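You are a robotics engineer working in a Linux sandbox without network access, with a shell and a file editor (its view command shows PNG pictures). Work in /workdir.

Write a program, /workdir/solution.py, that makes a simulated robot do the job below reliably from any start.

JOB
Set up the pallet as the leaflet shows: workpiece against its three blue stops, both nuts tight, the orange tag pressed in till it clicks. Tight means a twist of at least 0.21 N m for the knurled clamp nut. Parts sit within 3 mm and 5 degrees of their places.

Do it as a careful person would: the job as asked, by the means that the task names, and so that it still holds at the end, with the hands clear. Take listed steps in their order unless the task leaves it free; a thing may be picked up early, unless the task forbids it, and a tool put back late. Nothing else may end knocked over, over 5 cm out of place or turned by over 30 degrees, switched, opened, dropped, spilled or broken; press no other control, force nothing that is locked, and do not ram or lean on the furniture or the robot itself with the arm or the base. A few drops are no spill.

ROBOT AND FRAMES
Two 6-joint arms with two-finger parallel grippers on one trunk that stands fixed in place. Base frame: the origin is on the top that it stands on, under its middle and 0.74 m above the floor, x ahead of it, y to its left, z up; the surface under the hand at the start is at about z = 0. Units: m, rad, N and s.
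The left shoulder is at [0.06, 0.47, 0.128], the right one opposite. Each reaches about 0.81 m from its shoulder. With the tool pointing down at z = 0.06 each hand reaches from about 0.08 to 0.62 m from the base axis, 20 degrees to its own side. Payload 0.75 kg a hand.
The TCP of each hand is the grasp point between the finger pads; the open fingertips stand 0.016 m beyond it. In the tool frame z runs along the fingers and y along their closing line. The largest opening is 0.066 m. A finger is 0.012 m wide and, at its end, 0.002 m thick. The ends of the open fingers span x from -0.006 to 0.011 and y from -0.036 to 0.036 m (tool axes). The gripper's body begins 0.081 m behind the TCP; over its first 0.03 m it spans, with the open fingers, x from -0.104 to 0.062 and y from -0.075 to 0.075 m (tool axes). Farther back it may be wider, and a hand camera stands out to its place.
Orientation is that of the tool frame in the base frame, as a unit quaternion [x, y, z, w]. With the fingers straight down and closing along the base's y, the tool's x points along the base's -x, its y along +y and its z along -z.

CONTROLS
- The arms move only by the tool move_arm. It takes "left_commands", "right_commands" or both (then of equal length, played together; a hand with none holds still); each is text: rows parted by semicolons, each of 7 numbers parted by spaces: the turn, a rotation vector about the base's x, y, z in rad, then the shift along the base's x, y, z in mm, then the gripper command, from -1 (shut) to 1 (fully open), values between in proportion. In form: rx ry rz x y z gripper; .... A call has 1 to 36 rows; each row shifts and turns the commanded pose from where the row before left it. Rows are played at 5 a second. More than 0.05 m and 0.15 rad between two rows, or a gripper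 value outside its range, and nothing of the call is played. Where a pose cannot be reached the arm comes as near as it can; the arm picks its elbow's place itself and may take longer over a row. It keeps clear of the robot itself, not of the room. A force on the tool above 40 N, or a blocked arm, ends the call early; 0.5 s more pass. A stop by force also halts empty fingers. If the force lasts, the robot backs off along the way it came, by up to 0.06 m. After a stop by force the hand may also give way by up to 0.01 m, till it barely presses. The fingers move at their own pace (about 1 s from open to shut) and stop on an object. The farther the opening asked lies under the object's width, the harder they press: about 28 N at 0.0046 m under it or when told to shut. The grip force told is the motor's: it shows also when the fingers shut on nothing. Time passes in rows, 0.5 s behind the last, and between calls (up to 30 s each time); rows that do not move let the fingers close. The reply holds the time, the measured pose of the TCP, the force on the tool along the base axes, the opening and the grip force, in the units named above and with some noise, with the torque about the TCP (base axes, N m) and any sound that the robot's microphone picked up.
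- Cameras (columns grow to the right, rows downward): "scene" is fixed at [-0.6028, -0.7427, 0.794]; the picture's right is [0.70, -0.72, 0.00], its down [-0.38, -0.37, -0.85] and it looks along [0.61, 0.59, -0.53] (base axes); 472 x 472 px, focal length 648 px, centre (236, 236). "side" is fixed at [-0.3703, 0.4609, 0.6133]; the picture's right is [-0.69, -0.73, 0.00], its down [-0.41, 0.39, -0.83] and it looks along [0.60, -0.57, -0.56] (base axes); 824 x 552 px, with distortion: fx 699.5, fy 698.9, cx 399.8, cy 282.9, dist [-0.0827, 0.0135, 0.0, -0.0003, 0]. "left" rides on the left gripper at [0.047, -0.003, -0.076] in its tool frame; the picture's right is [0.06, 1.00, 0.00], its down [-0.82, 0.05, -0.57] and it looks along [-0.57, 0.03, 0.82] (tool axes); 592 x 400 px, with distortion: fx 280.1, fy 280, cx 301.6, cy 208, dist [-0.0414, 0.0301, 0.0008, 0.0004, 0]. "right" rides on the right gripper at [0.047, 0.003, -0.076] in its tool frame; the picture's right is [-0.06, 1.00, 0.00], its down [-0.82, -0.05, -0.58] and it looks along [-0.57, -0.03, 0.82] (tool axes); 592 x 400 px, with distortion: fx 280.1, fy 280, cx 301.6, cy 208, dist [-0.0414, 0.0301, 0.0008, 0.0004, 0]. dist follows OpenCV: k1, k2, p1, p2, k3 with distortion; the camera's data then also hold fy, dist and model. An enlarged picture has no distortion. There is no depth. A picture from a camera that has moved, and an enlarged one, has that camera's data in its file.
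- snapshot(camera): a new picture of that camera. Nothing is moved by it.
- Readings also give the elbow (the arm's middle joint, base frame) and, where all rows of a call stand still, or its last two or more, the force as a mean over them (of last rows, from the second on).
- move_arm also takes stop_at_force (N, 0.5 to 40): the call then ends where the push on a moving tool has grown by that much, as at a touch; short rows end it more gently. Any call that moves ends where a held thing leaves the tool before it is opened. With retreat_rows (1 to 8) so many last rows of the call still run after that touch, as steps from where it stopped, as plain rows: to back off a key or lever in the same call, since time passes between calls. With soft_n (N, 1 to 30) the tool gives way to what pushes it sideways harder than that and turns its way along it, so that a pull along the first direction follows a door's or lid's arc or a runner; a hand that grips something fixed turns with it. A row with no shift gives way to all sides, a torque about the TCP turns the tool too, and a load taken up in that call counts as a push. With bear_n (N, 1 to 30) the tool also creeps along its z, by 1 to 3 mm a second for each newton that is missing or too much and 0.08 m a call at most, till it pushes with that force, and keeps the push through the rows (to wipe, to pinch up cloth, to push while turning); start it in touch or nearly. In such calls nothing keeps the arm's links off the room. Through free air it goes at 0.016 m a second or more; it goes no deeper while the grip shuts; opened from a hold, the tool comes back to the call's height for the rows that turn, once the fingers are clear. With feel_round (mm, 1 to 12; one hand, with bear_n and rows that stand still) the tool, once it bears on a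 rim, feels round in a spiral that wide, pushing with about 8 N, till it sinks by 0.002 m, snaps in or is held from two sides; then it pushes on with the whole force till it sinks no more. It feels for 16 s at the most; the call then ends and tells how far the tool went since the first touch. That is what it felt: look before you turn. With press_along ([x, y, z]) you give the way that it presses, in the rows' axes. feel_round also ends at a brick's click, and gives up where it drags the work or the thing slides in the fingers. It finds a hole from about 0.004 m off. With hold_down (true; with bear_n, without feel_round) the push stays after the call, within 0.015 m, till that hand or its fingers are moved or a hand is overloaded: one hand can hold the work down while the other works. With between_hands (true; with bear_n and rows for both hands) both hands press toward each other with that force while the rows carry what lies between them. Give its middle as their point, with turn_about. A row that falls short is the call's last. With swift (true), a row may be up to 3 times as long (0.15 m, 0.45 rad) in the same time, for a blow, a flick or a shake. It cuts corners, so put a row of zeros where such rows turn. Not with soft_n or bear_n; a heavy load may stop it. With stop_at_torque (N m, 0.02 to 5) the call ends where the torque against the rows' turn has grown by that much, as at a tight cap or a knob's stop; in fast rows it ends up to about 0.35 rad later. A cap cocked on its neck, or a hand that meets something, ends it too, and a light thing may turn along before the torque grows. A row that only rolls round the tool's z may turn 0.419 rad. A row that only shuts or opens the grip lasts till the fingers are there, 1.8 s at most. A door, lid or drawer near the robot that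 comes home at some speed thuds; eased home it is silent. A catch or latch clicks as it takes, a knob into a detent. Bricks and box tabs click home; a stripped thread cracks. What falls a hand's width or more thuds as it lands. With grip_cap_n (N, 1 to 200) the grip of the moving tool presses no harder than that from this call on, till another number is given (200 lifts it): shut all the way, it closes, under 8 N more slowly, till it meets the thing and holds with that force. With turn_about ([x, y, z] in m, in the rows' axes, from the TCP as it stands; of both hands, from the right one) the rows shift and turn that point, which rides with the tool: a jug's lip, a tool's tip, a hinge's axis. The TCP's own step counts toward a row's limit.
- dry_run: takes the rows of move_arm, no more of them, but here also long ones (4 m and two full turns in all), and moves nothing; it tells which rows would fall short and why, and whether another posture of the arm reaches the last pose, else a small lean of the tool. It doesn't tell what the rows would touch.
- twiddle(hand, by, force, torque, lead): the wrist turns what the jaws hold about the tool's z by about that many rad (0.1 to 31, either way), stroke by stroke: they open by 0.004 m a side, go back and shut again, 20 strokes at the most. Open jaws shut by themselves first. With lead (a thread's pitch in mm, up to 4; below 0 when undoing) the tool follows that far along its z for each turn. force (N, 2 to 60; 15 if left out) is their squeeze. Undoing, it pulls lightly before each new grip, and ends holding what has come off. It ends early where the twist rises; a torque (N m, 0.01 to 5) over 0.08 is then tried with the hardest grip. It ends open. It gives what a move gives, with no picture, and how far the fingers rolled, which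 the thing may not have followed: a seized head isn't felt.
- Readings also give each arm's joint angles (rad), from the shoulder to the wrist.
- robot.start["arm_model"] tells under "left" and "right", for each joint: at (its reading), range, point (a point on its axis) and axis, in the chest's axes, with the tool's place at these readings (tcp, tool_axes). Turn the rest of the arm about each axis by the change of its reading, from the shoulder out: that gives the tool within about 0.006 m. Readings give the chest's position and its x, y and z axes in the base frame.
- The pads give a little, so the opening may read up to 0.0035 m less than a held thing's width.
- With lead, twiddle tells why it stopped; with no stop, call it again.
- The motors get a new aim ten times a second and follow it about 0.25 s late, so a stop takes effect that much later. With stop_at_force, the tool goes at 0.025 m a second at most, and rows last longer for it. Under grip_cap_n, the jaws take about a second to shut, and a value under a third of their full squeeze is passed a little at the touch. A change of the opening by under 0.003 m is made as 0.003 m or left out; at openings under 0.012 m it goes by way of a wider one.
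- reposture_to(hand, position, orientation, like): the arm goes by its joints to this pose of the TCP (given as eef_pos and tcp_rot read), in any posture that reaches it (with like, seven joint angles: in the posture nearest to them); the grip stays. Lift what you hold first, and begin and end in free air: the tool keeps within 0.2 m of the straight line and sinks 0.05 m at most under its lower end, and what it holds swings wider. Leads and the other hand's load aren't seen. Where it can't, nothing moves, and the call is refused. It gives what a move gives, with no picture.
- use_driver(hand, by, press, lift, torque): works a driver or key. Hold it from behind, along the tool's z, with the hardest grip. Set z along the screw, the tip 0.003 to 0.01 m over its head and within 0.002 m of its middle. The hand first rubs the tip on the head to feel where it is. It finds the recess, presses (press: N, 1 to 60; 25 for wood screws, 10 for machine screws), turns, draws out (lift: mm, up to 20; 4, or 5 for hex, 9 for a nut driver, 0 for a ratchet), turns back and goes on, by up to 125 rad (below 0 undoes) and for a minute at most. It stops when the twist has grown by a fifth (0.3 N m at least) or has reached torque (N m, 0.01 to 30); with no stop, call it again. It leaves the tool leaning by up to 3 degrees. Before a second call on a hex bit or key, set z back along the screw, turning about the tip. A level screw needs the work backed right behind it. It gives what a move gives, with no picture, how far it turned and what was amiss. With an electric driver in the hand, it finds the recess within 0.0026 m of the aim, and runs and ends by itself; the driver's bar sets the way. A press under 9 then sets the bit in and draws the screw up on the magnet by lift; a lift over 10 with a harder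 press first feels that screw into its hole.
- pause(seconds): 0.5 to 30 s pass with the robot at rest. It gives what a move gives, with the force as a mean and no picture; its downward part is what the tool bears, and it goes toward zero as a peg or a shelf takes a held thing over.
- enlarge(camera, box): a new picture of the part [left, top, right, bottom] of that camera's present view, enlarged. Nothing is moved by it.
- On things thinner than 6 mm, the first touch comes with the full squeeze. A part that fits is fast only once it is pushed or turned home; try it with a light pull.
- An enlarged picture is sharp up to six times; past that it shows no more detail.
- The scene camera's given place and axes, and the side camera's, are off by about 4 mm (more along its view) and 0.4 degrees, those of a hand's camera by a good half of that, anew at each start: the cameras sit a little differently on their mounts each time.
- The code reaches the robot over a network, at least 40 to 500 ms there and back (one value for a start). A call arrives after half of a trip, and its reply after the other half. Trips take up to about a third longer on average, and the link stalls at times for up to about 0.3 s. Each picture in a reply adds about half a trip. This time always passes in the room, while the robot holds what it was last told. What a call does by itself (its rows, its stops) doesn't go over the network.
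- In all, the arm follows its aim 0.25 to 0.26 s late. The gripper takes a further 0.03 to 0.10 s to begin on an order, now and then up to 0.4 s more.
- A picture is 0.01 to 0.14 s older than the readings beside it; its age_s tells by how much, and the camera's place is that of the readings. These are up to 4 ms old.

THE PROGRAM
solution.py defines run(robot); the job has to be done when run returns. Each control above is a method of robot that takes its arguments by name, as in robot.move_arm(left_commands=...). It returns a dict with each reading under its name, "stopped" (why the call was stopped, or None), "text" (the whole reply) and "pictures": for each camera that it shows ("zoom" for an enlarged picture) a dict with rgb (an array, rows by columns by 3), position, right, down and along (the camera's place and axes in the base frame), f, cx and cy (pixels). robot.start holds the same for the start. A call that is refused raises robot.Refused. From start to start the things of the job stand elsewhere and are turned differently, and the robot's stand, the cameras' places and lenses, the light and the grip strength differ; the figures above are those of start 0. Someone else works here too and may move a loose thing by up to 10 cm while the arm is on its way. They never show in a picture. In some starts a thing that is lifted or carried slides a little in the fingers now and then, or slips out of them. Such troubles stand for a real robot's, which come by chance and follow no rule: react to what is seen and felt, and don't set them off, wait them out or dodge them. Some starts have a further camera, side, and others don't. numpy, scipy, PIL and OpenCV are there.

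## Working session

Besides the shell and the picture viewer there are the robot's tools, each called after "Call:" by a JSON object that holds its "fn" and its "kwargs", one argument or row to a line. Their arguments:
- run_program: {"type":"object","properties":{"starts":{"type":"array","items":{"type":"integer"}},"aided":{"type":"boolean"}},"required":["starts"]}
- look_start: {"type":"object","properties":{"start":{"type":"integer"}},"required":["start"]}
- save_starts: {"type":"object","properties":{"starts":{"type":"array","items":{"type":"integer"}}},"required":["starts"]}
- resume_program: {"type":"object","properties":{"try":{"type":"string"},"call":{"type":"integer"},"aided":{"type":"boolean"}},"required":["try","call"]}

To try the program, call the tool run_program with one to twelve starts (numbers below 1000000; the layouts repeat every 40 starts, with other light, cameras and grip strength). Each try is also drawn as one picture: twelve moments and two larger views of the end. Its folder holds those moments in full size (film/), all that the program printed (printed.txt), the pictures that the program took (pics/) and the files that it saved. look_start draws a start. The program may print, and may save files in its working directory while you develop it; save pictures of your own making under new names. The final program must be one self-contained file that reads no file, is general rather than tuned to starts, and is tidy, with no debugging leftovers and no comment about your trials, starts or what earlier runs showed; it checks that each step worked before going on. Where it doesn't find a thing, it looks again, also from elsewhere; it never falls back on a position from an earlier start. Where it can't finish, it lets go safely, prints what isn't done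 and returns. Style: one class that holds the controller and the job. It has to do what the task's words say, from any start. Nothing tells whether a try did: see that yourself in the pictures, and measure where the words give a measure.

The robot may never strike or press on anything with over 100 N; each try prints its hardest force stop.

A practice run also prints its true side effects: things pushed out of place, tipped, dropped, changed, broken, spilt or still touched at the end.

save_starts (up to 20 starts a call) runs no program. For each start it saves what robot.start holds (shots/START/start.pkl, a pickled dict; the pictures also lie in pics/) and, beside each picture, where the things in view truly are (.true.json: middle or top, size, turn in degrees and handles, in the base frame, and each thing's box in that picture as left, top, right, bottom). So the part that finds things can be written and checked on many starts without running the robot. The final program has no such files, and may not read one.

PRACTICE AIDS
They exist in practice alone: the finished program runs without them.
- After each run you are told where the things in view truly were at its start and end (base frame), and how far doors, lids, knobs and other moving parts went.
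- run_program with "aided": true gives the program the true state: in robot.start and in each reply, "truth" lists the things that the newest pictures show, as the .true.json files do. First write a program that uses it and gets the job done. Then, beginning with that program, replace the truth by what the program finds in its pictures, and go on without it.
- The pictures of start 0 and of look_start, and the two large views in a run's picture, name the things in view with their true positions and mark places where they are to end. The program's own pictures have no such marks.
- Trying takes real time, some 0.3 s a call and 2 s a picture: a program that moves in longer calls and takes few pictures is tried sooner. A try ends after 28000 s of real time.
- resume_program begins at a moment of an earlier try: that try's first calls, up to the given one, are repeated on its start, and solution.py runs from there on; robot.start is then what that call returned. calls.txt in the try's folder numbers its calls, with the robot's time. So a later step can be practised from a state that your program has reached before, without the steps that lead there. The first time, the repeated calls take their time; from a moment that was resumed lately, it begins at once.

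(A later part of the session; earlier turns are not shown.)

```bash
cd /workdir; cat src/m1_geom.py src/m2_shapes.py
```

```text
"""Set up a grid pallet as its leaflet shows, with two arms and their hand cameras.

Lengths are in millimetres and angles in radians. Poses are 4 x 4 matrices; most helpers also
take stacks of them.
"""
from contextlib import suppress
from functools import lru_cache
from types import SimpleNamespace as Record

import cv2
import numpy as np
from scipy.optimize import least_squares
from scipy.spatial import ConvexHull
from scipy.spatial.transform import Rotation

DEG = np.pi / 180
X, Y, Z = np.eye(3)
norm = np.linalg.norm


class Mishap(Exception):
    """Something did not go as it was meant to; the step may be tried again."""


# ---------------------------------------------------------------- poses

def pose(rotation, position):
    shape = np.broadcast_shapes(np.shape(rotation)[:-2], np.shape(position)[:-1])
    result = np.tile(np.eye(4), shape + (1, 1))
    result[..., :3, :3], result[..., :3, 3] = rotation, position
    return result


def shift(vector):
    return pose(np.eye(3), vector)


def turn(vector):
    rotation = Rotation.from_rotvec(np.reshape(vector, (-1, 3))).as_matrix()
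    return pose(rotation.reshape(np.shape(vector) + (3,)), np.zeros(3))


def about(axis, angle):
    return turn(np.multiply.outer(angle, axis))


def along(axis, length):
    return shift(np.multiply.outer(length, axis))


def inverse(frame):
    back = np.swapaxes(frame[..., :3, :3], -1, -2)
    return pose(back, -(back @ frame[..., :3, 3:])[..., 0])


def carry(frame, points):
    """One point or rows of points, taken from the frame's axes into the outer ones."""
    if np.ndim(points) == 1:
        return frame[..., :3, :3] @ points + frame[..., :3, 3]
    return points @ np.swapaxes(frame[..., :3, :3], -1, -2) + frame[..., None, :3, 3]


def nudged(frame, step):
    """The frame, turned about its origin by step[:3] and shifted by step[3:], in outer axes."""
    return pose(turn(step[..., :3])[..., :3, :3] @ frame[..., :3, :3],
                frame[..., :3, 3] + step[..., 3:])


def step_between(start, end):
    """The step for which nudged(start, step) is end."""
    rotation = end[..., :3, :3] @ np.swapaxes(start[..., :3, :3], -1, -2)
    vector = Rotation.from_matrix(rotation.reshape(-1, 3, 3)).as_rotvec()
    return np.concatenate([vector.reshape(rotation.shape[:-1]),
                           end[..., :3, 3] - start[..., :3, 3]], axis=-1)


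def resembles(frame, others, angle=20 * DEG, distance=120):
    """Whether poses are roughly the same."""
    step = step_between(frame, others)
    return (norm(step[..., :3], axis=-1) < angle) & (norm(step[..., 3:], axis=-1) < distance)


def raised(frame, height):
    return along(Z, height) @ frame


def backed(tool, length):
    return tool @ along(Z, -np.asarray(length))


def unit(vector):
    return vector / (norm(vector, axis=-1, keepdims=True) + 1e-12)


def angle_between(a, b):
    return np.arctan2(norm(np.cross(a, b), axis=-1), np.sum(a * b, axis=-1))


def swung(frame, direction):
    """The frame, turned about its origin the shortest way till its z runs in the direction."""
    axis = frame[:3, 2]
    return nudged(frame, np.r_[unit(np.cross(axis, direction)) * angle_between(axis, direction),
                               0, 0, 0])


def levelled(frame, height):
    return raised(swung(frame, Z), height - frame[2, 3])


def straight(start, end, count):
    """Poses evenly spread from one to the other, both included."""
    return nudged(start, np.outer(np.linspace(0, 1, count), step_between(start, end)))


def tool_pose(position, yaw, lean=0.0):
    """Fingers down and the camera looking toward yaw; a lean above 0 lifts the camera."""
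    return shift(position) @ about(Z, yaw) @ about(Y, np.pi + np.asarray(lean))


def grid(*ranges):
    """All combinations of the given values, one to a row."""
    return np.stack(np.meshgrid(*ranges, indexing="ij"), axis=-1).reshape(-1, len(ranges))


# ---------------------------------------------------------------- the arms

ELBOW_OFFSET, UPPER_ARM, FOREARM, WRIST_TO_TCP = 59.55, 300.0, 300.0, 199.8
JOINT_STIFFNESS = np.array([43, 265, 227, 10, 37, 10]) * 1000.0
FAULT_SPREAD = np.repeat([0.015, 0.05, 0.003, 3.5, 0.002, 1.7], 3)


def linkage(mirror, faults=np.zeros(18)):
    """An arm whose six joints, base and camera mount are off by the faults."""
    return Record(mirror=mirror, offsets=faults[..., :6],
                  base=nudged(shift([60, -470 * mirror, 128]), faults[..., 6:12]),
                  mount=nudged(np.eye(4), faults[..., 12:18]))


def link_poses(links, joints):
    """Poses of the upper arm, the forearm, the wrist and the tool."""
    waist, shoulder, elbow, roll, pitch, spin = np.moveaxis(joints + links.offsets, -1, 0)
    upper = links.base @ about(Z, links.mirror * waist) @ about(Y, shoulder)
    fore = upper @ shift([ELBOW_OFFSET, 0, UPPER_ARM]) @ about(Y, elbow)
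    wrist = fore @ along(Z, FOREARM) @ about(Z, links.mirror * roll) @ about(Y, pitch)
    return upper, fore, wrist, wrist @ about(Z, links.mirror * spin) @ along(Z, WRIST_TO_TCP)


def forward(links, joints):
    return link_poses(links, joints)[3]


def joints_for(links, tool):
    """Joint angles for a tool pose, elbow up and wrist bent down; a far pose stretches the arm."""
    tool = inverse(links.base) @ tool
    wrist = tool[..., :3, 3] - tool[..., :3, 2] * WRIST_TO_TCP
    upper, bend = np.hypot(ELBOW_OFFSET, UPPER_ARM), np.arctan2(ELBOW_OFFSET, UPPER_ARM)
    reach = np.clip(norm(wrist, axis=-1), 50, upper + FOREARM - 0.1)
    waist = np.arctan2(wrist[..., 1], wrist[..., 0])
    shoulder = (np.arctan2(norm(wrist[..., :2], axis=-1), wrist[..., 2]) - bend
                - np.arccos((upper ** 2 + reach ** 2 - FOREARM ** 2) / (2 * upper * reach)))
    elbow = np.pi + bend - np.arccos((upper ** 2 + FOREARM ** 2 - reach ** 2)
                                     / (2 * upper * FOREARM))
    rest = about(Y, -shoulder - elbow) @ about(Z, -waist) @ tool
    return np.stack([links.mirror * waist, shoulder, elbow,
                     links.mirror * np.arctan2(rest[..., 1, 2], rest[..., 0, 2]),
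                     np.arccos(np.clip(rest[..., 2, 2], -1, 1)),
                     links.mirror * np.arctan2(rest[..., 2, 1], -rest[..., 2, 0])],
                    axis=-1) - links.offsets


def aim_for(links, joints, way=0):
    """The pose to command so that the soft joints, turning that way, come to rest as wanted."""
    upper, fore, hand = np.sin(np.cumsum(joints[[1, 2, 4]] + [0.2, -0.2, 0]))
    sag = np.array([0, 12 * upper + 11 * fore + hand, 9 * fore + 3 * hand, 0, 3 * hand, 0])
    friction = np.array([5, 4, 3.5, 1.4, 1.8, 5]) + 0.35 * abs(sag)
    return forward(links, joints + (way * friction - sag) / 1000)


def lead_for(links, joints, force):
    """How far the joints' aims must run ahead for the tool to push with just this force."""
    tools = forward(links, joints + 1e-3 * np.eye(7, 6))
    return (tools[:6, :3, 3] - tools[6, :3, 3]) / 1e-3 @ force / JOINT_STIFFNESS


def calibrate(arms):
    """Gives each arm the linkage that its sightings of the pallet show, and tells the move that
    takes the pallet from where it was assumed to where it truly is."""
    spread = np.r_[FAULT_SPREAD, FAULT_SPREAD, 0, 0, 0.1, 30, 30, 0]
    records = [list(map(np.array, zip(*arm.sightings))) for arm in arms]

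    def misses(scaled):
        values, result = scaled * spread, [scaled]
        for arm, faults, record in zip(arms, values[:36].reshape(2, 18), records):
            arm.links = linkage(arm.links.mirror, faults)
            joints, cameras, weights = record
            errors = step_between(forward(arm.links, joints) @ arm.links.mount @ arm.lens,
                                  nudged(np.eye(4), values[36:]) @ cameras)
            result.append(np.einsum("kij,kj->ki", weights, errors).ravel())
        return np.concatenate(result)

    best = least_squares(misses, np.zeros(42), loss="soft_l1", f_scale=2.5, ftol=1e-4).x
    misses(best)
    return nudged(np.eye(4), best[36:] * spread[36:])


# ---------------------------------------------------------------- shapes made of convex pieces

TABLE, CREAM, METAL, DIM, BLACK, BLUE, RED, GREEN, ORANGE, BROWN, OTHER, HIDDEN, CHROME = range(13)
EDGE_TRUST = {METAL: 0.4, CREAM: 0.5, OTHER: 0.1, CHROME: 0.7}
SIGHT_LINES = unit(grid(*[np.linspace(-1, 1, 5)] * 3))
SIGHT_LINES = np.unique(SIGHT_LINES[norm(SIGHT_LINES, axis=1) > 0.5].round(4), axis=0)


def circle(radius, centre=(0, 0), sides=32):
    angles = np.arange(sides) * 2 * np.pi / sides
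    return np.c_[np.cos(angles), np.sin(angles)] * radius + centre


def rounded(length, width, radius, centre=(0, 0), sides=20):
    angles = (np.arange(sides) + 0.5) * 2 * np.pi / sides
    ring = np.c_[np.cos(angles), np.sin(angles)]
    return ring * radius + np.sign(ring) * [length / 2 - radius, width / 2 - radius] + centre


def at_height(outline, height):
    return np.c_[outline, np.full(len(outline), height)]


def patch(spans, height=20):
    """Points spread over a rectangle."""
    return at_height(grid(*[np.linspace(*span, 8) for span in spans]), height)


def piece(colour, corners, rough=None):
    """A convex piece. Sight lines and clearances go by its rough corners."""
    rough = np.asarray(corners if rough is None else rough, float)
    centre = (rough.min(axis=0) + rough.max(axis=0)) / 2
    return Record(colour=colour, corners=np.asarray(corners, float), rough=rough, centre=centre,
                  radius=norm(rough - centre, axis=1).max(), trust=EDGE_TRUST.get(colour, 1.0),
                  planes=np.unique(ConvexHull(rough).equations.round(3) + 0.0, axis=0))


def turned(colour, profile, centre=(0, 0)):
    """A piece from the lathe; the profile lists (radius, height)."""
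    fine, rough = (np.vstack([at_height(circle(r, centre, sides), z) for r, z in set(profile)])
                   for sides in (32, 12))
    return piece(colour, fine, rough)


def disc(colour, radius, bottom, top, lower=0.0, upper=0.0):
    """A cylinder whose lower and upper rims are chamfered by so much."""
    return turned(colour, [(radius - lower, bottom), (radius, bottom + lower),
                           (radius, top - upper), (radius - upper, top)])


def slab(colour, outline, bottom, top, lower=0.0, upper=0.0):
    """A prism whose lower and upper rims are chamfered by about so much."""
    inward = (outline.mean(axis=0) - outline) / (np.ptp(outline, axis=0) / 2)
    layers = {(lower, bottom), (0.0, bottom + lower), (0.0, top - upper), (upper, top)}
    return piece(colour, np.vstack([at_height(outline + inward * by, z) for by, z in layers]),
                 np.vstack([at_height(outline, bottom), at_height(outline, top)]))


def box(colour, *spans):
    return piece(colour, grid(*spans))


def mark(colour, outline, height, facing=1, trust=1.0):
    """A patch or the mouth of a hole on a level face; the outline runs counterclockwise."""
    corners = at_height(outline, height)
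    return Record(colour=colour, corners=corners, rough=corners, facing=facing, trust=trust)


def along_lines(starts, ends, spacing):
    """Evenly spread points on lines, and for each the number of its line."""
    counts = np.ceil(norm(ends - starts, axis=1) / spacing).astype(int)
    line = np.repeat(np.arange(len(starts)), counts)
    share = (np.arange(len(line)) - np.repeat(np.cumsum(counts) - counts, counts) + 0.5)
    return starts[line] + (ends - starts)[line] * (share / counts[line])[:, None], line


def hull_edges(corners):
    """Both ends of each edge and the normals of the two faces that meet there."""
    hull = ConvexHull(corners)
    face, slot = np.nonzero(hull.neighbors > np.arange(len(hull.neighbors))[:, None])
    first, second = hull.equations[face, :3], hull.equations[hull.neighbors[face, slot], :3]
    real = np.sum(first * second, axis=1) < 0.9999
    starts, ends = (corners[hull.simplices[face, (slot + k) % 3]] for k in (1, 2))
    return starts[real], ends[real], first[real], second[real]


def edge_table(pieces, marks, spacing):
    """Points that may lie on an outline: they do where just one of their two faces is in view."""
    rows = []
    for item in pieces + marks:
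        if any(item is face for face in marks):
            starts, ends = item.corners, np.roll(item.corners, -1, axis=0)
            first = np.tile(Z * item.facing, (len(starts), 1))
            second, outward = first * 0, np.cross(ends - starts, Z)
        else:
            starts, ends, first, second = hull_edges(item.corners)
            outward = first + second
        points, line = along_lines(starts, ends, spacing)
        length = norm(ends - starts, axis=1) / np.bincount(line)
        rows.append([points, unit(ends - starts)[line], unit(outward)[line], first[line],
                     second[line], np.full(len(line), item.colour), item.trust * length[line]])
    names = "points", "tangents", "outward", "first", "second", "colours", "weights"
    return Record(**dict(zip(names, map(np.concatenate, zip(*rows)))))


def surface_points(corners, count):
    """Points spread over a hull, with their normals and the area that each stands for."""
    hull = ConvexHull(corners)
    a, b, c = np.moveaxis(corners[hull.simplices], 1, 0)
    areas = np.cumsum(norm(np.cross(b - a, c - a), axis=1) / 2)
    index = np.arange(count) + 0.5
    face = np.searchsorted(areas, index / count * areas[-1])
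    u, v = np.sqrt(index * 0.7549 % 1)[:, None], (index * 0.5698 % 1)[:, None]
    points = (1 - u) * a[face] + u * ((1 - v) * b[face] + v * c[face])
    return points, hull.equations[face, :3], np.full(count, areas[-1] / count)


def spot_table(pieces, marks):
    """Coloured spots on a shape, and the area that each shows along each of the sight lines."""
    rows = []
    for item in pieces:
        if item.colour < OTHER:
            count = int(np.clip(ConvexHull(item.corners).area ** 0.6 * 1.2, 20, 500))
            points, normals, areas = surface_points(item.corners, count)
            for face in marks:
                ring = face.corners[:, :2].astype(np.float32)
                covered = [cv2.pointPolygonTest(ring, (x, y), False) > 0 for x, y, _ in points]
                areas[covered & (abs(points[:, 2] - face.corners[0, 2]) < 0.5)] = 0
            rows.append([points, normals, areas, np.full(count, item.colour)])
    for face in marks:
        if face.colour != OTHER:
            middle = face.corners.mean(axis=0)
            points = middle + 0.6 * (face.corners[::len(face.corners) // 4][:4] - middle)
            area = cv2.contourArea(face.corners[:, :2].astype(np.float32))
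            rows.append([points, np.tile(Z * face.facing, (4, 1)), np.full(4, area),
                         np.full(4, face.colour)])
    points, normals, areas, colours = map(np.concatenate, zip(*rows))
    shown = np.array([areas * np.maximum(normals @ line, 0)
                      * ~shadowed(pieces, line * 1000, points) for line in SIGHT_LINES])
    used = shown.max(axis=0) > 0
    return Record(points=points[used], colours=colours[used], shown=shown[:, used])


def shadowed(pieces, eye, points):
    """Which points have one of the pieces between them and the eye."""
    rays = points - eye
    lengths = norm(rays, axis=1)
    rays = rays / lengths[:, None]
    result = np.zeros(len(points), bool)
    for item in pieces:
        toward = item.centre - eye
        passing = toward @ toward - (rays @ toward) ** 2 < item.radius ** 2
        near = np.nonzero(passing & ~result)[0]
        if len(near):
            slope = rays[near] @ item.planes[:, :3].T + 1e-9
            cross = (-0.2 - item.planes[:, 3] - item.planes[:, :3] @ eye) / slope
            enter = np.where(slope < 0, cross, 0).max(axis=1)
            leave = np.where(slope > 0, cross, np.inf).min(axis=1)
            result[near] = enter < np.minimum(leave, lengths[near] - 1)
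    return result


def shape(name, pieces, marks=(), spacing=1.0, **traits):
    """A rigid shape with what is needed to see it and to keep clear of it."""
    marks = list(marks)
    rims = [along_lines(*hull_edges(item.rough)[:2], 7.0)[0] for item in pieces]
    points = np.vstack([item.rough for item in pieces] + rims)
    points = points[np.unique((points / 2.5).round(), axis=0, return_index=True)[1]]
    centre = (points.min(axis=0) + points.max(axis=0)) / 2
    model = Record(name=name, pieces=pieces, marks=marks, points=points, centre=centre,
                   radius=norm(points - centre, axis=1).max(), **traits)
    if spacing:
        model.edges, model.spots = edge_table(pieces, marks, spacing), spot_table(pieces, marks)
    return model
```

```bash
cd /workdir; cat src/m3_things.py src/m4_sight.py
```

```text
# ---------------------------------------------------------------- the things of the job

PALLET_TOP, PITCH, STUD_TOP = 24.0, 30.0, 70.0
FINGERTIP, LENS_PLACE = np.array([2.0, 0.0, 16.0]), np.array([47.0, 2.9, -75.7])
SIGHT_LINE = np.linspace(LENS_PLACE, FINGERTIP, 11)[2:8]
PALLET_ROWS = ("o.ooo.o", "..S.S..", "..o.o..", ".o.o.o.", "o.o.o.o")  # hole, plug or stud


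def site(column, row):
    return np.array([(column - 4) * PITCH, (row - 3) * PITCH])


def pallet_shape():
    pieces, marks = [slab(METAL, rounded(220, 160, 8), -PALLET_TOP, 0)], []
    for row, signs in enumerate(PALLET_ROWS, 1):
        for column, sign in enumerate(signs, 1):
            centre = site(column, row)
            if sign == "S":
                pieces += [turned(BLACK, [(5, 0), (5, STUD_TOP - 1), (4, STUD_TOP)], centre),
                           turned(OTHER, [(8.5, 0), (8.5, 8)], centre)]
            elif sign == "o":
                marks.append(mark(DIM, circle(5.6, centre), 0, trust=0.2))
            else:
                marks.append(mark(BROWN, circle(5.35, centre), 0, trust=2.0))
    plugs = np.array([face.corners.mean(axis=0) for face in marks if face.colour == BROWN])
    return shape("pallet", pieces, marks, 2.0, colour=METAL, plugs=plugs, height=PALLET_TOP)


def tray_shapes():
    holes = np.delete(grid((-69, -23, 23, 69), (-46, 0, 46)), 9, axis=0)
    rack = shape("pin tray", [slab(CREAM, rounded(180, 134, 6), -21, 0)],
                 [mark(OTHER, circle(5.4, centre), 0) for centre in holes], 2.0,
                 colour=CREAM, height=21.0, holes=holes)
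    tray = shape("clamp tray", [slab(CREAM, rounded(230, 150, 6), -13, 0)], (), 2.0,
                 colour=CREAM, height=13.0)
    return rack, tray


def grasp_table(model, holds):
    """Tool poses in a part's frame. A hold gives a point, the part's width there and how far
    the fingertips reach past the point. Grasps of one kind differ only by a spin of the part."""
    spins = about(Z, np.arange(0, 360, 180 if model.flat else 15) * DEG)
    own, rows = Record(model=model, pose=np.eye(4)), []
    for point, width, depth in holds:
        leaning = about(Y, np.arange(0, 360, 10) * DEG) @ shift(depth * Z - FINGERTIP)
        for tool in leaning[clearance(hand_shape(width + 2), shift(point) @ leaning, [own]) > 0.3]:
            end_on = abs(unit(carry(tool, LENS_PLACE))[2]) ** 16 * (not model.flat)
            rows += [(shift(point) @ spin @ tool, width, 6 / depth + 2 * end_on,
                      len(rows) + k * model.flat)
                     for k, spin in enumerate(spins)]
    return Record(**dict(zip(("poses", "widths", "costs", "kinds"), map(np.array, zip(*rows)))))


def part_shape(name, colour, pieces, holds, marks=(), flat=False):
    """A loose part. Its origin is the middle of its seat, and its z points up once it is fitted.
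    It is sought in each way that it may rest, about the heart of its main piece."""
    heart = pieces[0].centre
    angles = grid(np.arange(0, 360, 30), [0] if flat else [55, 90])
    angles = np.vstack([angles] + [[(0, 0), (0, 180)]] * (not flat)) * DEG
    rests = about(Z, angles[:, 0]) @ about(Y, angles[:, 1]) @ shift(-heart)
    reverse = shift(heart) @ about(Z if flat else Y, np.pi) @ shift(-heart)
    model = shape(name, pieces, marks, colour=colour, heart=heart, rests=rests, reverse=reverse,
                  flat=flat)
    model.grasps = grasp_table(model, holds)
    return model


def part_shapes():
    def shank(colour=METAL):
        return disc(colour, 5, -12, 0, 0.8)

    sphere = [(8 * np.cos(a), 24 + 8 * np.sin(a)) for a in np.linspace(-80, 80, 9) * DEG]
    nose = np.array([(-40, -11), (28, -11), (38, -6), (38, 6), (28, 11), (-40, 11)])
    block = rounded(100, 58, 3)
    by_shank = (-7.5 * Z, 10, 4)
    return {model.name: model for model in (
        part_shape("workpiece", METAL,
                   [slab(METAL, block, 23, 24, 0, 1), slab(OTHER, block, 0, 23, 1)],
                   [((x, 0, 14), 58, 8) for x in (0, -8, 8)],
                   [mark(OTHER, rounded(40, 29, 5, (-22, 7)), 24),
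                    mark(OTHER, circle(12, (26, 7)), 24)], flat=True),
        part_shape("strap", BROWN, [slab(BROWN, nose, 0, 12, 0.8, 0.8)],
                   [((x, 0, 7), 22, 4.5) for x in (0, -8, 8, -16, 16, -24, 22)],
                   [mark(OTHER, circle(6.3), 12), mark(OTHER, circle(5.3, (-30, 0)), 12)], flat=True),
        part_shape("stop pin", BLUE, [disc(BLUE, 8, 0, 32, 0.4, 2), shank()],
                   [(height * Z, 16, depth) for height, depth in ((22, 9), (24, 5), (8, 5))]
                   + [by_shank]),
        part_shape("rest pad", RED,
                   [disc(RED, 10, 0, 11, 0.4, 0.8), disc(METAL, 9, 11, 14, 0, 0.6), shank()],
                   [(7 * Z, 20, 4.5), by_shank]),
        part_shape("datum ball", GREEN, [disc(GREEN, 8, 0, 12, 0.4, 0.6), disc(OTHER, 3.5, 12, 17),
                                         turned(CHROME, sphere), shank()],
                   [(7.5 * Z, 16, 5), by_shank]),
        part_shape("tag", ORANGE, [disc(ORANGE, 10, 0, 14, 0.4, 1.5), shank(ORANGE)],
                   [(8 * Z, 20, 4.5), by_shank]),
        part_shape("heel post", BLACK,
                   [disc(BLACK, 9, 0, 38, 0.4, 0.6), disc(METAL, 4, 38, 47, 0, 1.5), shank()],
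                   [(height * Z, 18, depth) for height, depth in ((28, 9), (29, 5), (9, 5))]),
        part_shape("nut", BLACK, [disc(BLACK, 14.9, 6, 18, 0.8, 1), disc(BLACK, 10, 0, 6)],
                   [(12 * Z, 30, 6)], [mark(OTHER, circle(6), 18, trust=0.3)]),
        part_shape("washer", METAL, [disc(METAL, 13, 4.5, 5, 0, 0.5), disc(OTHER, 13, 0, 4.5, 0.5)],
                   [(3 * Z, 26, 1.5), (2.5 * Z, 26, 6)], [mark(OTHER, circle(5.8), 5, trust=0.3)]))}


# The leaflet's steps in their order. Each has a part and its place in the pallet's frame, and how
# far above that place the part meets its hole or stud, is let go, and then comes to rest.
STEPS = [Record(name=name, place=shift([*site(*hole), height]) @ about(Z, spin * DEG), rim=rim,
                drop=drop, proud=proud)
         for name, holes, height, spin, rim, drop, proud in (
             ("rest pad", [(4, 4), (3, 3), (5, 3)], 0, 0, 12, 0, 0),
             ("stop pin", [(3, 5), (5, 5), (2, 4)], 0, 0, 12, 0, 0),
             ("datum ball", [(7, 5), (1, 1)], 0, 0, 12, 0, 0),
             ("heel post", [(5, 1), (3, 1)], 0, 0, 12, 0, 0),
             ("workpiece", [(4 - 2 / PITCH, 3 + 23 / PITCH)], 14, 0, 0, 0, 0),
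             ("strap", [(5, 2), (3, 2)], 38, 90, 32, 0, 0),
             ("washer", [(5, 2), (3, 2)], 50, 0, 20, 6, 0),
             ("nut", [(5, 2), (3, 2)], 55, 0, 15, 9, 9),
             ("tag", [(7, 1)], 0, 0, 12, 3, 2)) for hole in holes]


def sits_right(step, frame):
    """Whether a part with this pose in the pallet's frame is as it should be once let go."""
    x, y, z = (frame - step.place)[:3, 3]
    tilt = angle_between(frame[:3, 2], Z)
    spin = angle_between(frame[:3, 0], step.place[:3, 0]) * (step.name in ("workpiece", "strap"))
    if step.name == "workpiece" and max(x + 7 * spin, 30 * spin - y) > 0.7:
        return False
    return np.hypot(x, y) < 2.5 and z < step.proud + 2.2 and max(tilt, spin) < 3.5 * DEG


# ---------------------------------------------------------------- seeing

TABLE_TINT = np.array([76.0, 100.0, 90.0])
HUES = {TABLE: (178, 230, 0.11), GREEN: (195, 250, 0.46), BLUE: (100, 165, 0.25),
        RED: (338, 380, 0.22), CREAM: (260, 320, 0.065), ORANGE: (302, 338, 0.36),
        BROWN: (255, 302, 0.27)}  # from and to in degrees, and the least saturation


def evidence_table():
    """How much a pixel of each colour (columns) speaks for a surface of each colour (rows)."""
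    table = np.full((13, 13), -0.5)
    table[:, [TABLE, CREAM]] = -1
    np.fill_diagonal(table, 1)
    table[:, HIDDEN] = table[[OTHER, CHROME]] = 0
    table[[BLACK, METAL, DIM, DIM], [DIM, DIM, BLACK, METAL]] = 0.5, 0.4, 1, -0.3
    table[[METAL, ORANGE, GREEN], [CREAM, RED, BLACK]] = -0.7, 0, -0.2
    return table


EVIDENCE = evidence_table()


def table_colour(rgb):
    """The colour that the bench has in this picture, or None if little of it shows."""
    red, green, blue = np.moveaxis(cv2.blur(rgb, (5, 5))[::3, ::3].astype(float), -1, 0)
    bench = (green > 1.1 * red) & (green < 1.6 * red) & (green > 45) & (green > 0.92 * blue)
    return np.median(np.c_[red[bench], green[bench], blue[bench]], axis=0) \
        if bench.mean() > 0.02 else None


def colour_labels(rgb):
    level = np.log(np.maximum(rgb, 0) + 12)
    warm, cool, light = level[..., 0] - level[..., 1], level[..., 2] - level[..., 1], level.max(2)
    hue, saturation = (np.degrees(np.arctan2(cool, warm)) - 30) % 360 + 30, np.hypot(warm, cool)
    labels = np.where(light < 4.45, DIM, METAL).astype(np.uint8)
    for colour, (start, end, least) in HUES.items():
        labels[(hue >= start) & (hue < end) & (saturation > least)] = colour
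    labels[(light < 4.05) & (saturation < 0.2) & ((labels != TABLE) | (light < 3.8))] = BLACK
    return labels


def camera_of(picture):
    axes = Rotation.from_matrix(np.array([picture[k] for k in ("right", "down", "along")]).T)
    return pose(axes.as_matrix(), np.array(picture["position"]) * 1000)


def view_of(picture, tints, enlarged=False):
    """The picture without distortion and colour cast, with its camera and colour labels. The
    tints that the bench has had in this camera are kept up to date, and tell the cast."""
    bench = None if enlarged else table_colour(picture["rgb"])
    tints += [] if bench is None else [bench / bench[1] / TABLE_TINT * TABLE_TINT[1]]
    cast = np.median(tints, axis=0) if tints else 1.0
    rgb, centre = picture["rgb"].astype(np.float32), np.array([picture["cx"], picture["cy"]]) - 0.5
    if any(picture.get("dist", ())):
        lens, plain = (np.array([[picture["f"], 0, centre[0]], [0, fy, centre[1]], [0, 0, 1]])
                       for fy in (picture["fy"], picture["f"]))
        maps = cv2.initUndistortRectifyMap(lens, np.array(picture["dist"], float), None, plain,
                                           rgb.shape[1::-1], cv2.CV_32FC1)
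        rgb = cv2.remap(rgb, *maps, cv2.INTER_CUBIC, borderMode=cv2.BORDER_REPLICATE)
    rgb = cv2.GaussianBlur(rgb / np.float32(cast), (0, 0), 0.7)
    bench = table_colour(rgb)
    rgb *= 1.0 if bench is None else np.clip(TABLE_TINT[1] / bench[1], 0.8, 1.4)
    return Record(pose=camera_of(picture), rgb=rgb, labels=colour_labels(rgb), focal=picture["f"],
                  centre=centre)


def project(view, points):
    """Pixels and depths of points."""
    local = (points - view.pose[:3, 3]) @ view.pose[:3, :3]
    depth = np.maximum(local[..., 2], 1.0)
    return local[..., :2] / depth[..., None] * view.focal + view.centre, depth


def framed(view, pixels, border=0):
    height, width = view.labels.shape
    return ((pixels[..., 0] >= border) & (pixels[..., 0] < width - 1 - border)
            & (pixels[..., 1] >= border) & (pixels[..., 1] < height - 1 - border))


def labels_at(view, labels, points):
    pixels, _ = project(view, points)
    inside = framed(view, pixels)
    index = (pixels * inside[..., None] + 0.5).astype(int)
    return np.where(inside, labels[index[..., 1], index[..., 0]], HIDDEN)


def covered(view, frame, pieces, margin):
    """The pixels that the pieces cover, and those within a margin, given as an angle."""
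    mask = np.zeros(view.labels.shape, np.uint8)
    for item in pieces:
        pixels, depth = project(view, carry(frame, item.rough))
        if depth.max() > 1:
            hull = cv2.convexHull(np.clip(pixels, -2e4, 2e4).round().astype(np.int32))
            cv2.fillConvexPoly(mask, hull, 1)
            cv2.polylines(mask, [hull], True, 1, round(2 * margin * view.focal))
    return mask > 0


def hidden(eye, points, things):
    result, rays = np.zeros(len(points), bool), unit(points - eye)
    for thing in things:
        toward = carry(thing.pose, thing.model.centre) - eye
        if np.any(toward @ toward - (rays @ toward) ** 2 < thing.model.radius ** 2):
            back = inverse(thing.pose)
            result |= shadowed(thing.model.pieces, carry(back, eye), carry(back, points))
    return result


def match(model, frames, views, labels):
    """For each pose, how many square mm of colour agree with the pictures, less those that
    don't, and how many are in sight at all."""
    points, spots = carry(frames, model.spots.points), model.spots
    score, seen = np.zeros((2, len(frames)))
    for view, picture in zip(views, labels):
        toward = np.einsum("kij,ki->kj", frames[:, :3, :3], view.pose[:3, 3] - frames[:, :3, 3])
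        areas = spots.shown[np.argmax(toward @ SIGHT_LINES.T, axis=1)]
        areas = areas * np.where(spots.colours == model.colour, 1.0, 0.4)
        found = labels_at(view, picture, points)
        score += np.sum(areas * EVIDENCE[spots.colours, found], axis=1)
        seen += np.sum(areas * (found != HIDDEN), axis=1)
    return score, seen


def agreement(thing, views, labels):
    """From -1 to 1, how well the thing's colours agree with the pictures."""
    (score,), (seen,) = match(thing.model, thing.pose[None], views, labels)
    return score / (seen + 40)


def seek(model, guesses, spread, views, labels, rounds=7, crowd=160):
    """The pose near one of the guesses whose colours match best, by ever finer random tries."""
    dice = np.random.default_rng(0)
    best = np.reshape(guesses, (-1, 4, 4))
    for level in range(rounds):
        parents = best[np.arange(max(crowd, 12 * len(best))) % len(best)]
        tries = np.concatenate([best, nudged(parents, dice.normal(size=(len(parents), 6))
                                             * spread * 0.68 ** level)])
        score = match(model, tries, views, labels)[0]
        best = tries[np.argsort(-score)[:12]]
    return best[0]


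def outline(view, thing, others):
    """The points of the thing's outline that the camera can see."""
    edges, eye = thing.model.edges, view.pose[:3, 3]
    toward = carry(inverse(thing.pose), eye) - edges.points
    index = np.nonzero((np.sum(edges.first * toward, axis=1) > 0)
                       != (np.sum(edges.second * toward, axis=1) > 0))[0]
    points = carry(thing.pose, edges.points[index])
    keep = framed(view, project(view, points)[0], 4)
    keep &= labels_at(view, view.labels, points) != HIDDEN
    keep[keep] = ~hidden(eye, points[keep], others)
    index, points, axes = index[keep], points[keep], thing.pose[:3, :3]
    tangents, rays = edges.tangents[index] @ axes.T, unit(points - eye)
    across = np.cross(tangents, rays)
    across *= np.sign(np.sum(across * (edges.outward[index] @ axes.T), axis=1))[:, None]
    pixels, depth = project(view, points)
    flat = across @ view.pose[:3, :2]
    return Record(points=points, pixels=pixels, normals=unit(flat), colours=edges.colours[index],
                  slopes=across * (view.focal / depth / (norm(flat, axis=1) + 1e-9))[:, None],
                  weights=edges.weights[index] * norm(across, axis=1) * view.focal / depth)


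def edge_offsets(view, line, reach):
    """How far out along its normal each outline point finds an edge, and how sure that is."""
    steps = np.arange(-2 * reach - 5, 2 * reach + 6) / 2
    where = (line.pixels[:, None] + line.normals[:, None] * steps[:, None]).astype(np.float32)
    profile = cv2.remap(view.rgb, where, None, cv2.INTER_LINEAR, borderMode=cv2.BORDER_REPLICATE)
    labels = cv2.remap(view.labels, where, None, cv2.INTER_NEAREST, borderValue=HIDDEN)
    alike = np.maximum(EVIDENCE[line.colours[:, None], labels], 0)
    contrast = norm(profile[:, 3:] - profile[:, :-3], axis=2)
    contrast = (contrast[:, 2:-2][:, 1:] + contrast[:, 2:-2][:, :-1]) / 2
    before, peak, after = contrast[:, :-2], contrast[:, 1:-1], contrast[:, 2:]
    merit = (np.sqrt(peak) * (peak >= np.maximum(before, after)) * (0.4 + alike[:, 1:-9])
             * (1.6 - alike[:, 9:-1]) * np.exp(-(steps[5:-5] / reach) ** 2))
    best = np.arange(len(merit)), merit.argmax(axis=1)
    before, peak, after = before[best], peak[best], after[best]
    fine = np.clip((after - before) / (4 * peak - 2 * before - 2 * after + 1e-6), -0.5, 0.5)
    return steps[5:-5][best[1]] + fine / 2, np.clip((peak - 5) / 20, 0, 1) * (merit[best] > 0)


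def stiffness(spread, frame=np.eye(4)):
    """The information matrix for a pose known to the given spreads about and along its axes."""
    axes = np.kron(np.eye(2), frame[:3, :3])
    return axes @ np.diag(1 / np.asarray(spread, float) ** 2) @ axes.T


def fit(views, things, loose, others=(), reaches=(6, 4, 2, 2)):
    """Moves the loose cameras and things, each given with the pose expected and how firmly,
    till the outlines of the things lie on edges. Each thing is told its support: the share of
    its outline that found an edge. Returns the information matrix of the result."""
    slots = {id(item): slice(6 * k, 6 * k + 6) for k, (item, _, _) in enumerate(loose)}
    screens = list(things) + list(others)
    for reach in reaches:
        rows, offsets, weights, owners = [], [], [], []
        for view in views:
            for number, thing in enumerate(things):
                line = outline(view, thing, screens)
                if len(line.points):
                    offset, sure = edge_offsets(view, line, reach)
                    row = np.zeros((len(offset), 6 * len(loose)))
                    for item, sign in ((thing, 1), (view, -1)):
                        if id(item) in slots:
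                            lever = line.points - item.pose[:3, 3]
                            row[:, slots[id(item)]] = sign * np.c_[np.cross(lever, line.slopes),
                                                                   line.slopes]
                    rows.append(row)
                    offsets.append(offset)
                    weights.append(np.c_[line.weights, sure])
                    owners.append(np.full(len(offset), number))
        firm, pull = np.zeros((6 * len(loose),) * 2), np.zeros(6 * len(loose))
        for item, expected, matrix in loose:
            firm[slots[id(item)], slots[id(item)]] = matrix
            pull[slots[id(item)]] = matrix @ step_between(item.pose, expected)
        for thing in things:
            thing.support = thing.shown = 0.0
        if not rows:
            return firm
        rows, offsets, weights, owners = map(np.concatenate, (rows, offsets, weights, owners))
        step = np.zeros(len(pull))
        for scale in (reach / 2, reach / 3, reach / 4):
            trust = weights.prod(axis=1) / (1 + ((offsets - rows @ step) / scale) ** 2) ** 2
            information = firm + (rows.T * trust) @ rows
            step = np.linalg.solve(information, pull + rows.T @ (trust * offsets))
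        for item, _, _ in loose:
            item.pose = nudged(item.pose, step[slots[id(item)]])
    good = weights[:, 0] * (weights[:, 1] > 0.2) * (abs(offsets - rows @ step) < reach / 2)
    for number, thing in enumerate(things):
        thing.shown = weights[owners == number, 0].sum()
        thing.support = good[owners == number].sum() / (thing.shown + 1e-6)
    return information


def pallet_in(view, model):
    """The pallet, found anywhere in the view by the pattern of its brass plugs, or None."""
    _, _, boxes, pixels = cv2.connectedComponentsWithStats(np.uint8(view.labels == BROWN))
    rays = np.c_[(pixels - view.centre) / view.focal, np.ones(len(pixels))] @ view.pose[:3, :3].T
    depth = (PALLET_TOP - view.pose[2, 3]) / np.minimum(rays[:, 2], -0.01)
    size = boxes[:, 2:4].max(axis=1) * depth / view.focal
    keep = (size > 5) & (size < 16) & (boxes[:, 4] > 0.5 * boxes[:, 2] * boxes[:, 3])
    pixels, spots = pixels[keep], (view.pose[:3, 3] + rays * depth[:, None])[keep] @ [1, 1j, 0]
    plugs = model.plugs @ [1, 1j, 0]
    if len(spots) < 6:
        return None
    i, j, a, b = grid(*[np.arange(n) for n in (len(spots), len(spots), len(plugs), len(plugs))]).T
    span = abs(plugs[b] - plugs[a])
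    scale = (spots[j] - spots[i]) / (plugs[b] - plugs[a] + 1e-6)
    fair = np.nonzero((i < j) & (abs(abs(scale) - 1) < 0.15) & (span > 55) & (span < 130))[0][:6000]
    laid = spots[i[fair], None] + scale[fair, None] * (plugs - plugs[a[fair], None])
    misses = abs(laid[:, None] - spots[:, None])
    lens = np.array([[view.focal, 0, view.centre[0]], [0, view.focal, view.centre[1]], [0, 0, 1]])
    for miss in misses[np.argsort(np.minimum(misses.min(axis=2), 10).sum(axis=1))[:40:8]]:
        near = miss.min(axis=1) < 7
        chosen = model.plugs[miss.argmin(axis=1)[near]]
        if len(np.unique(chosen, axis=0)) >= 6:
            solved, rotation, position = cv2.solvePnP(chosen, pixels[near], lens, None,
                                                      flags=cv2.SOLVEPNP_IPPE)
            if not solved or not np.isfinite(rotation).all():
                continue
            found = Record(model=model, pose=view.pose @ shift(position[:, 0]) @ turn(rotation[:, 0]))
            if found.pose[2, 2] > np.cos(15 * DEG) and abs(found.pose[2, 3] - PALLET_TOP) < 40:
                fit([view], [found], [(found, found.pose, stiffness([0.05] * 3 + [20] * 3))])
                if found.support > 0.72 and found.shown > 600:
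                    return found
    return None
```

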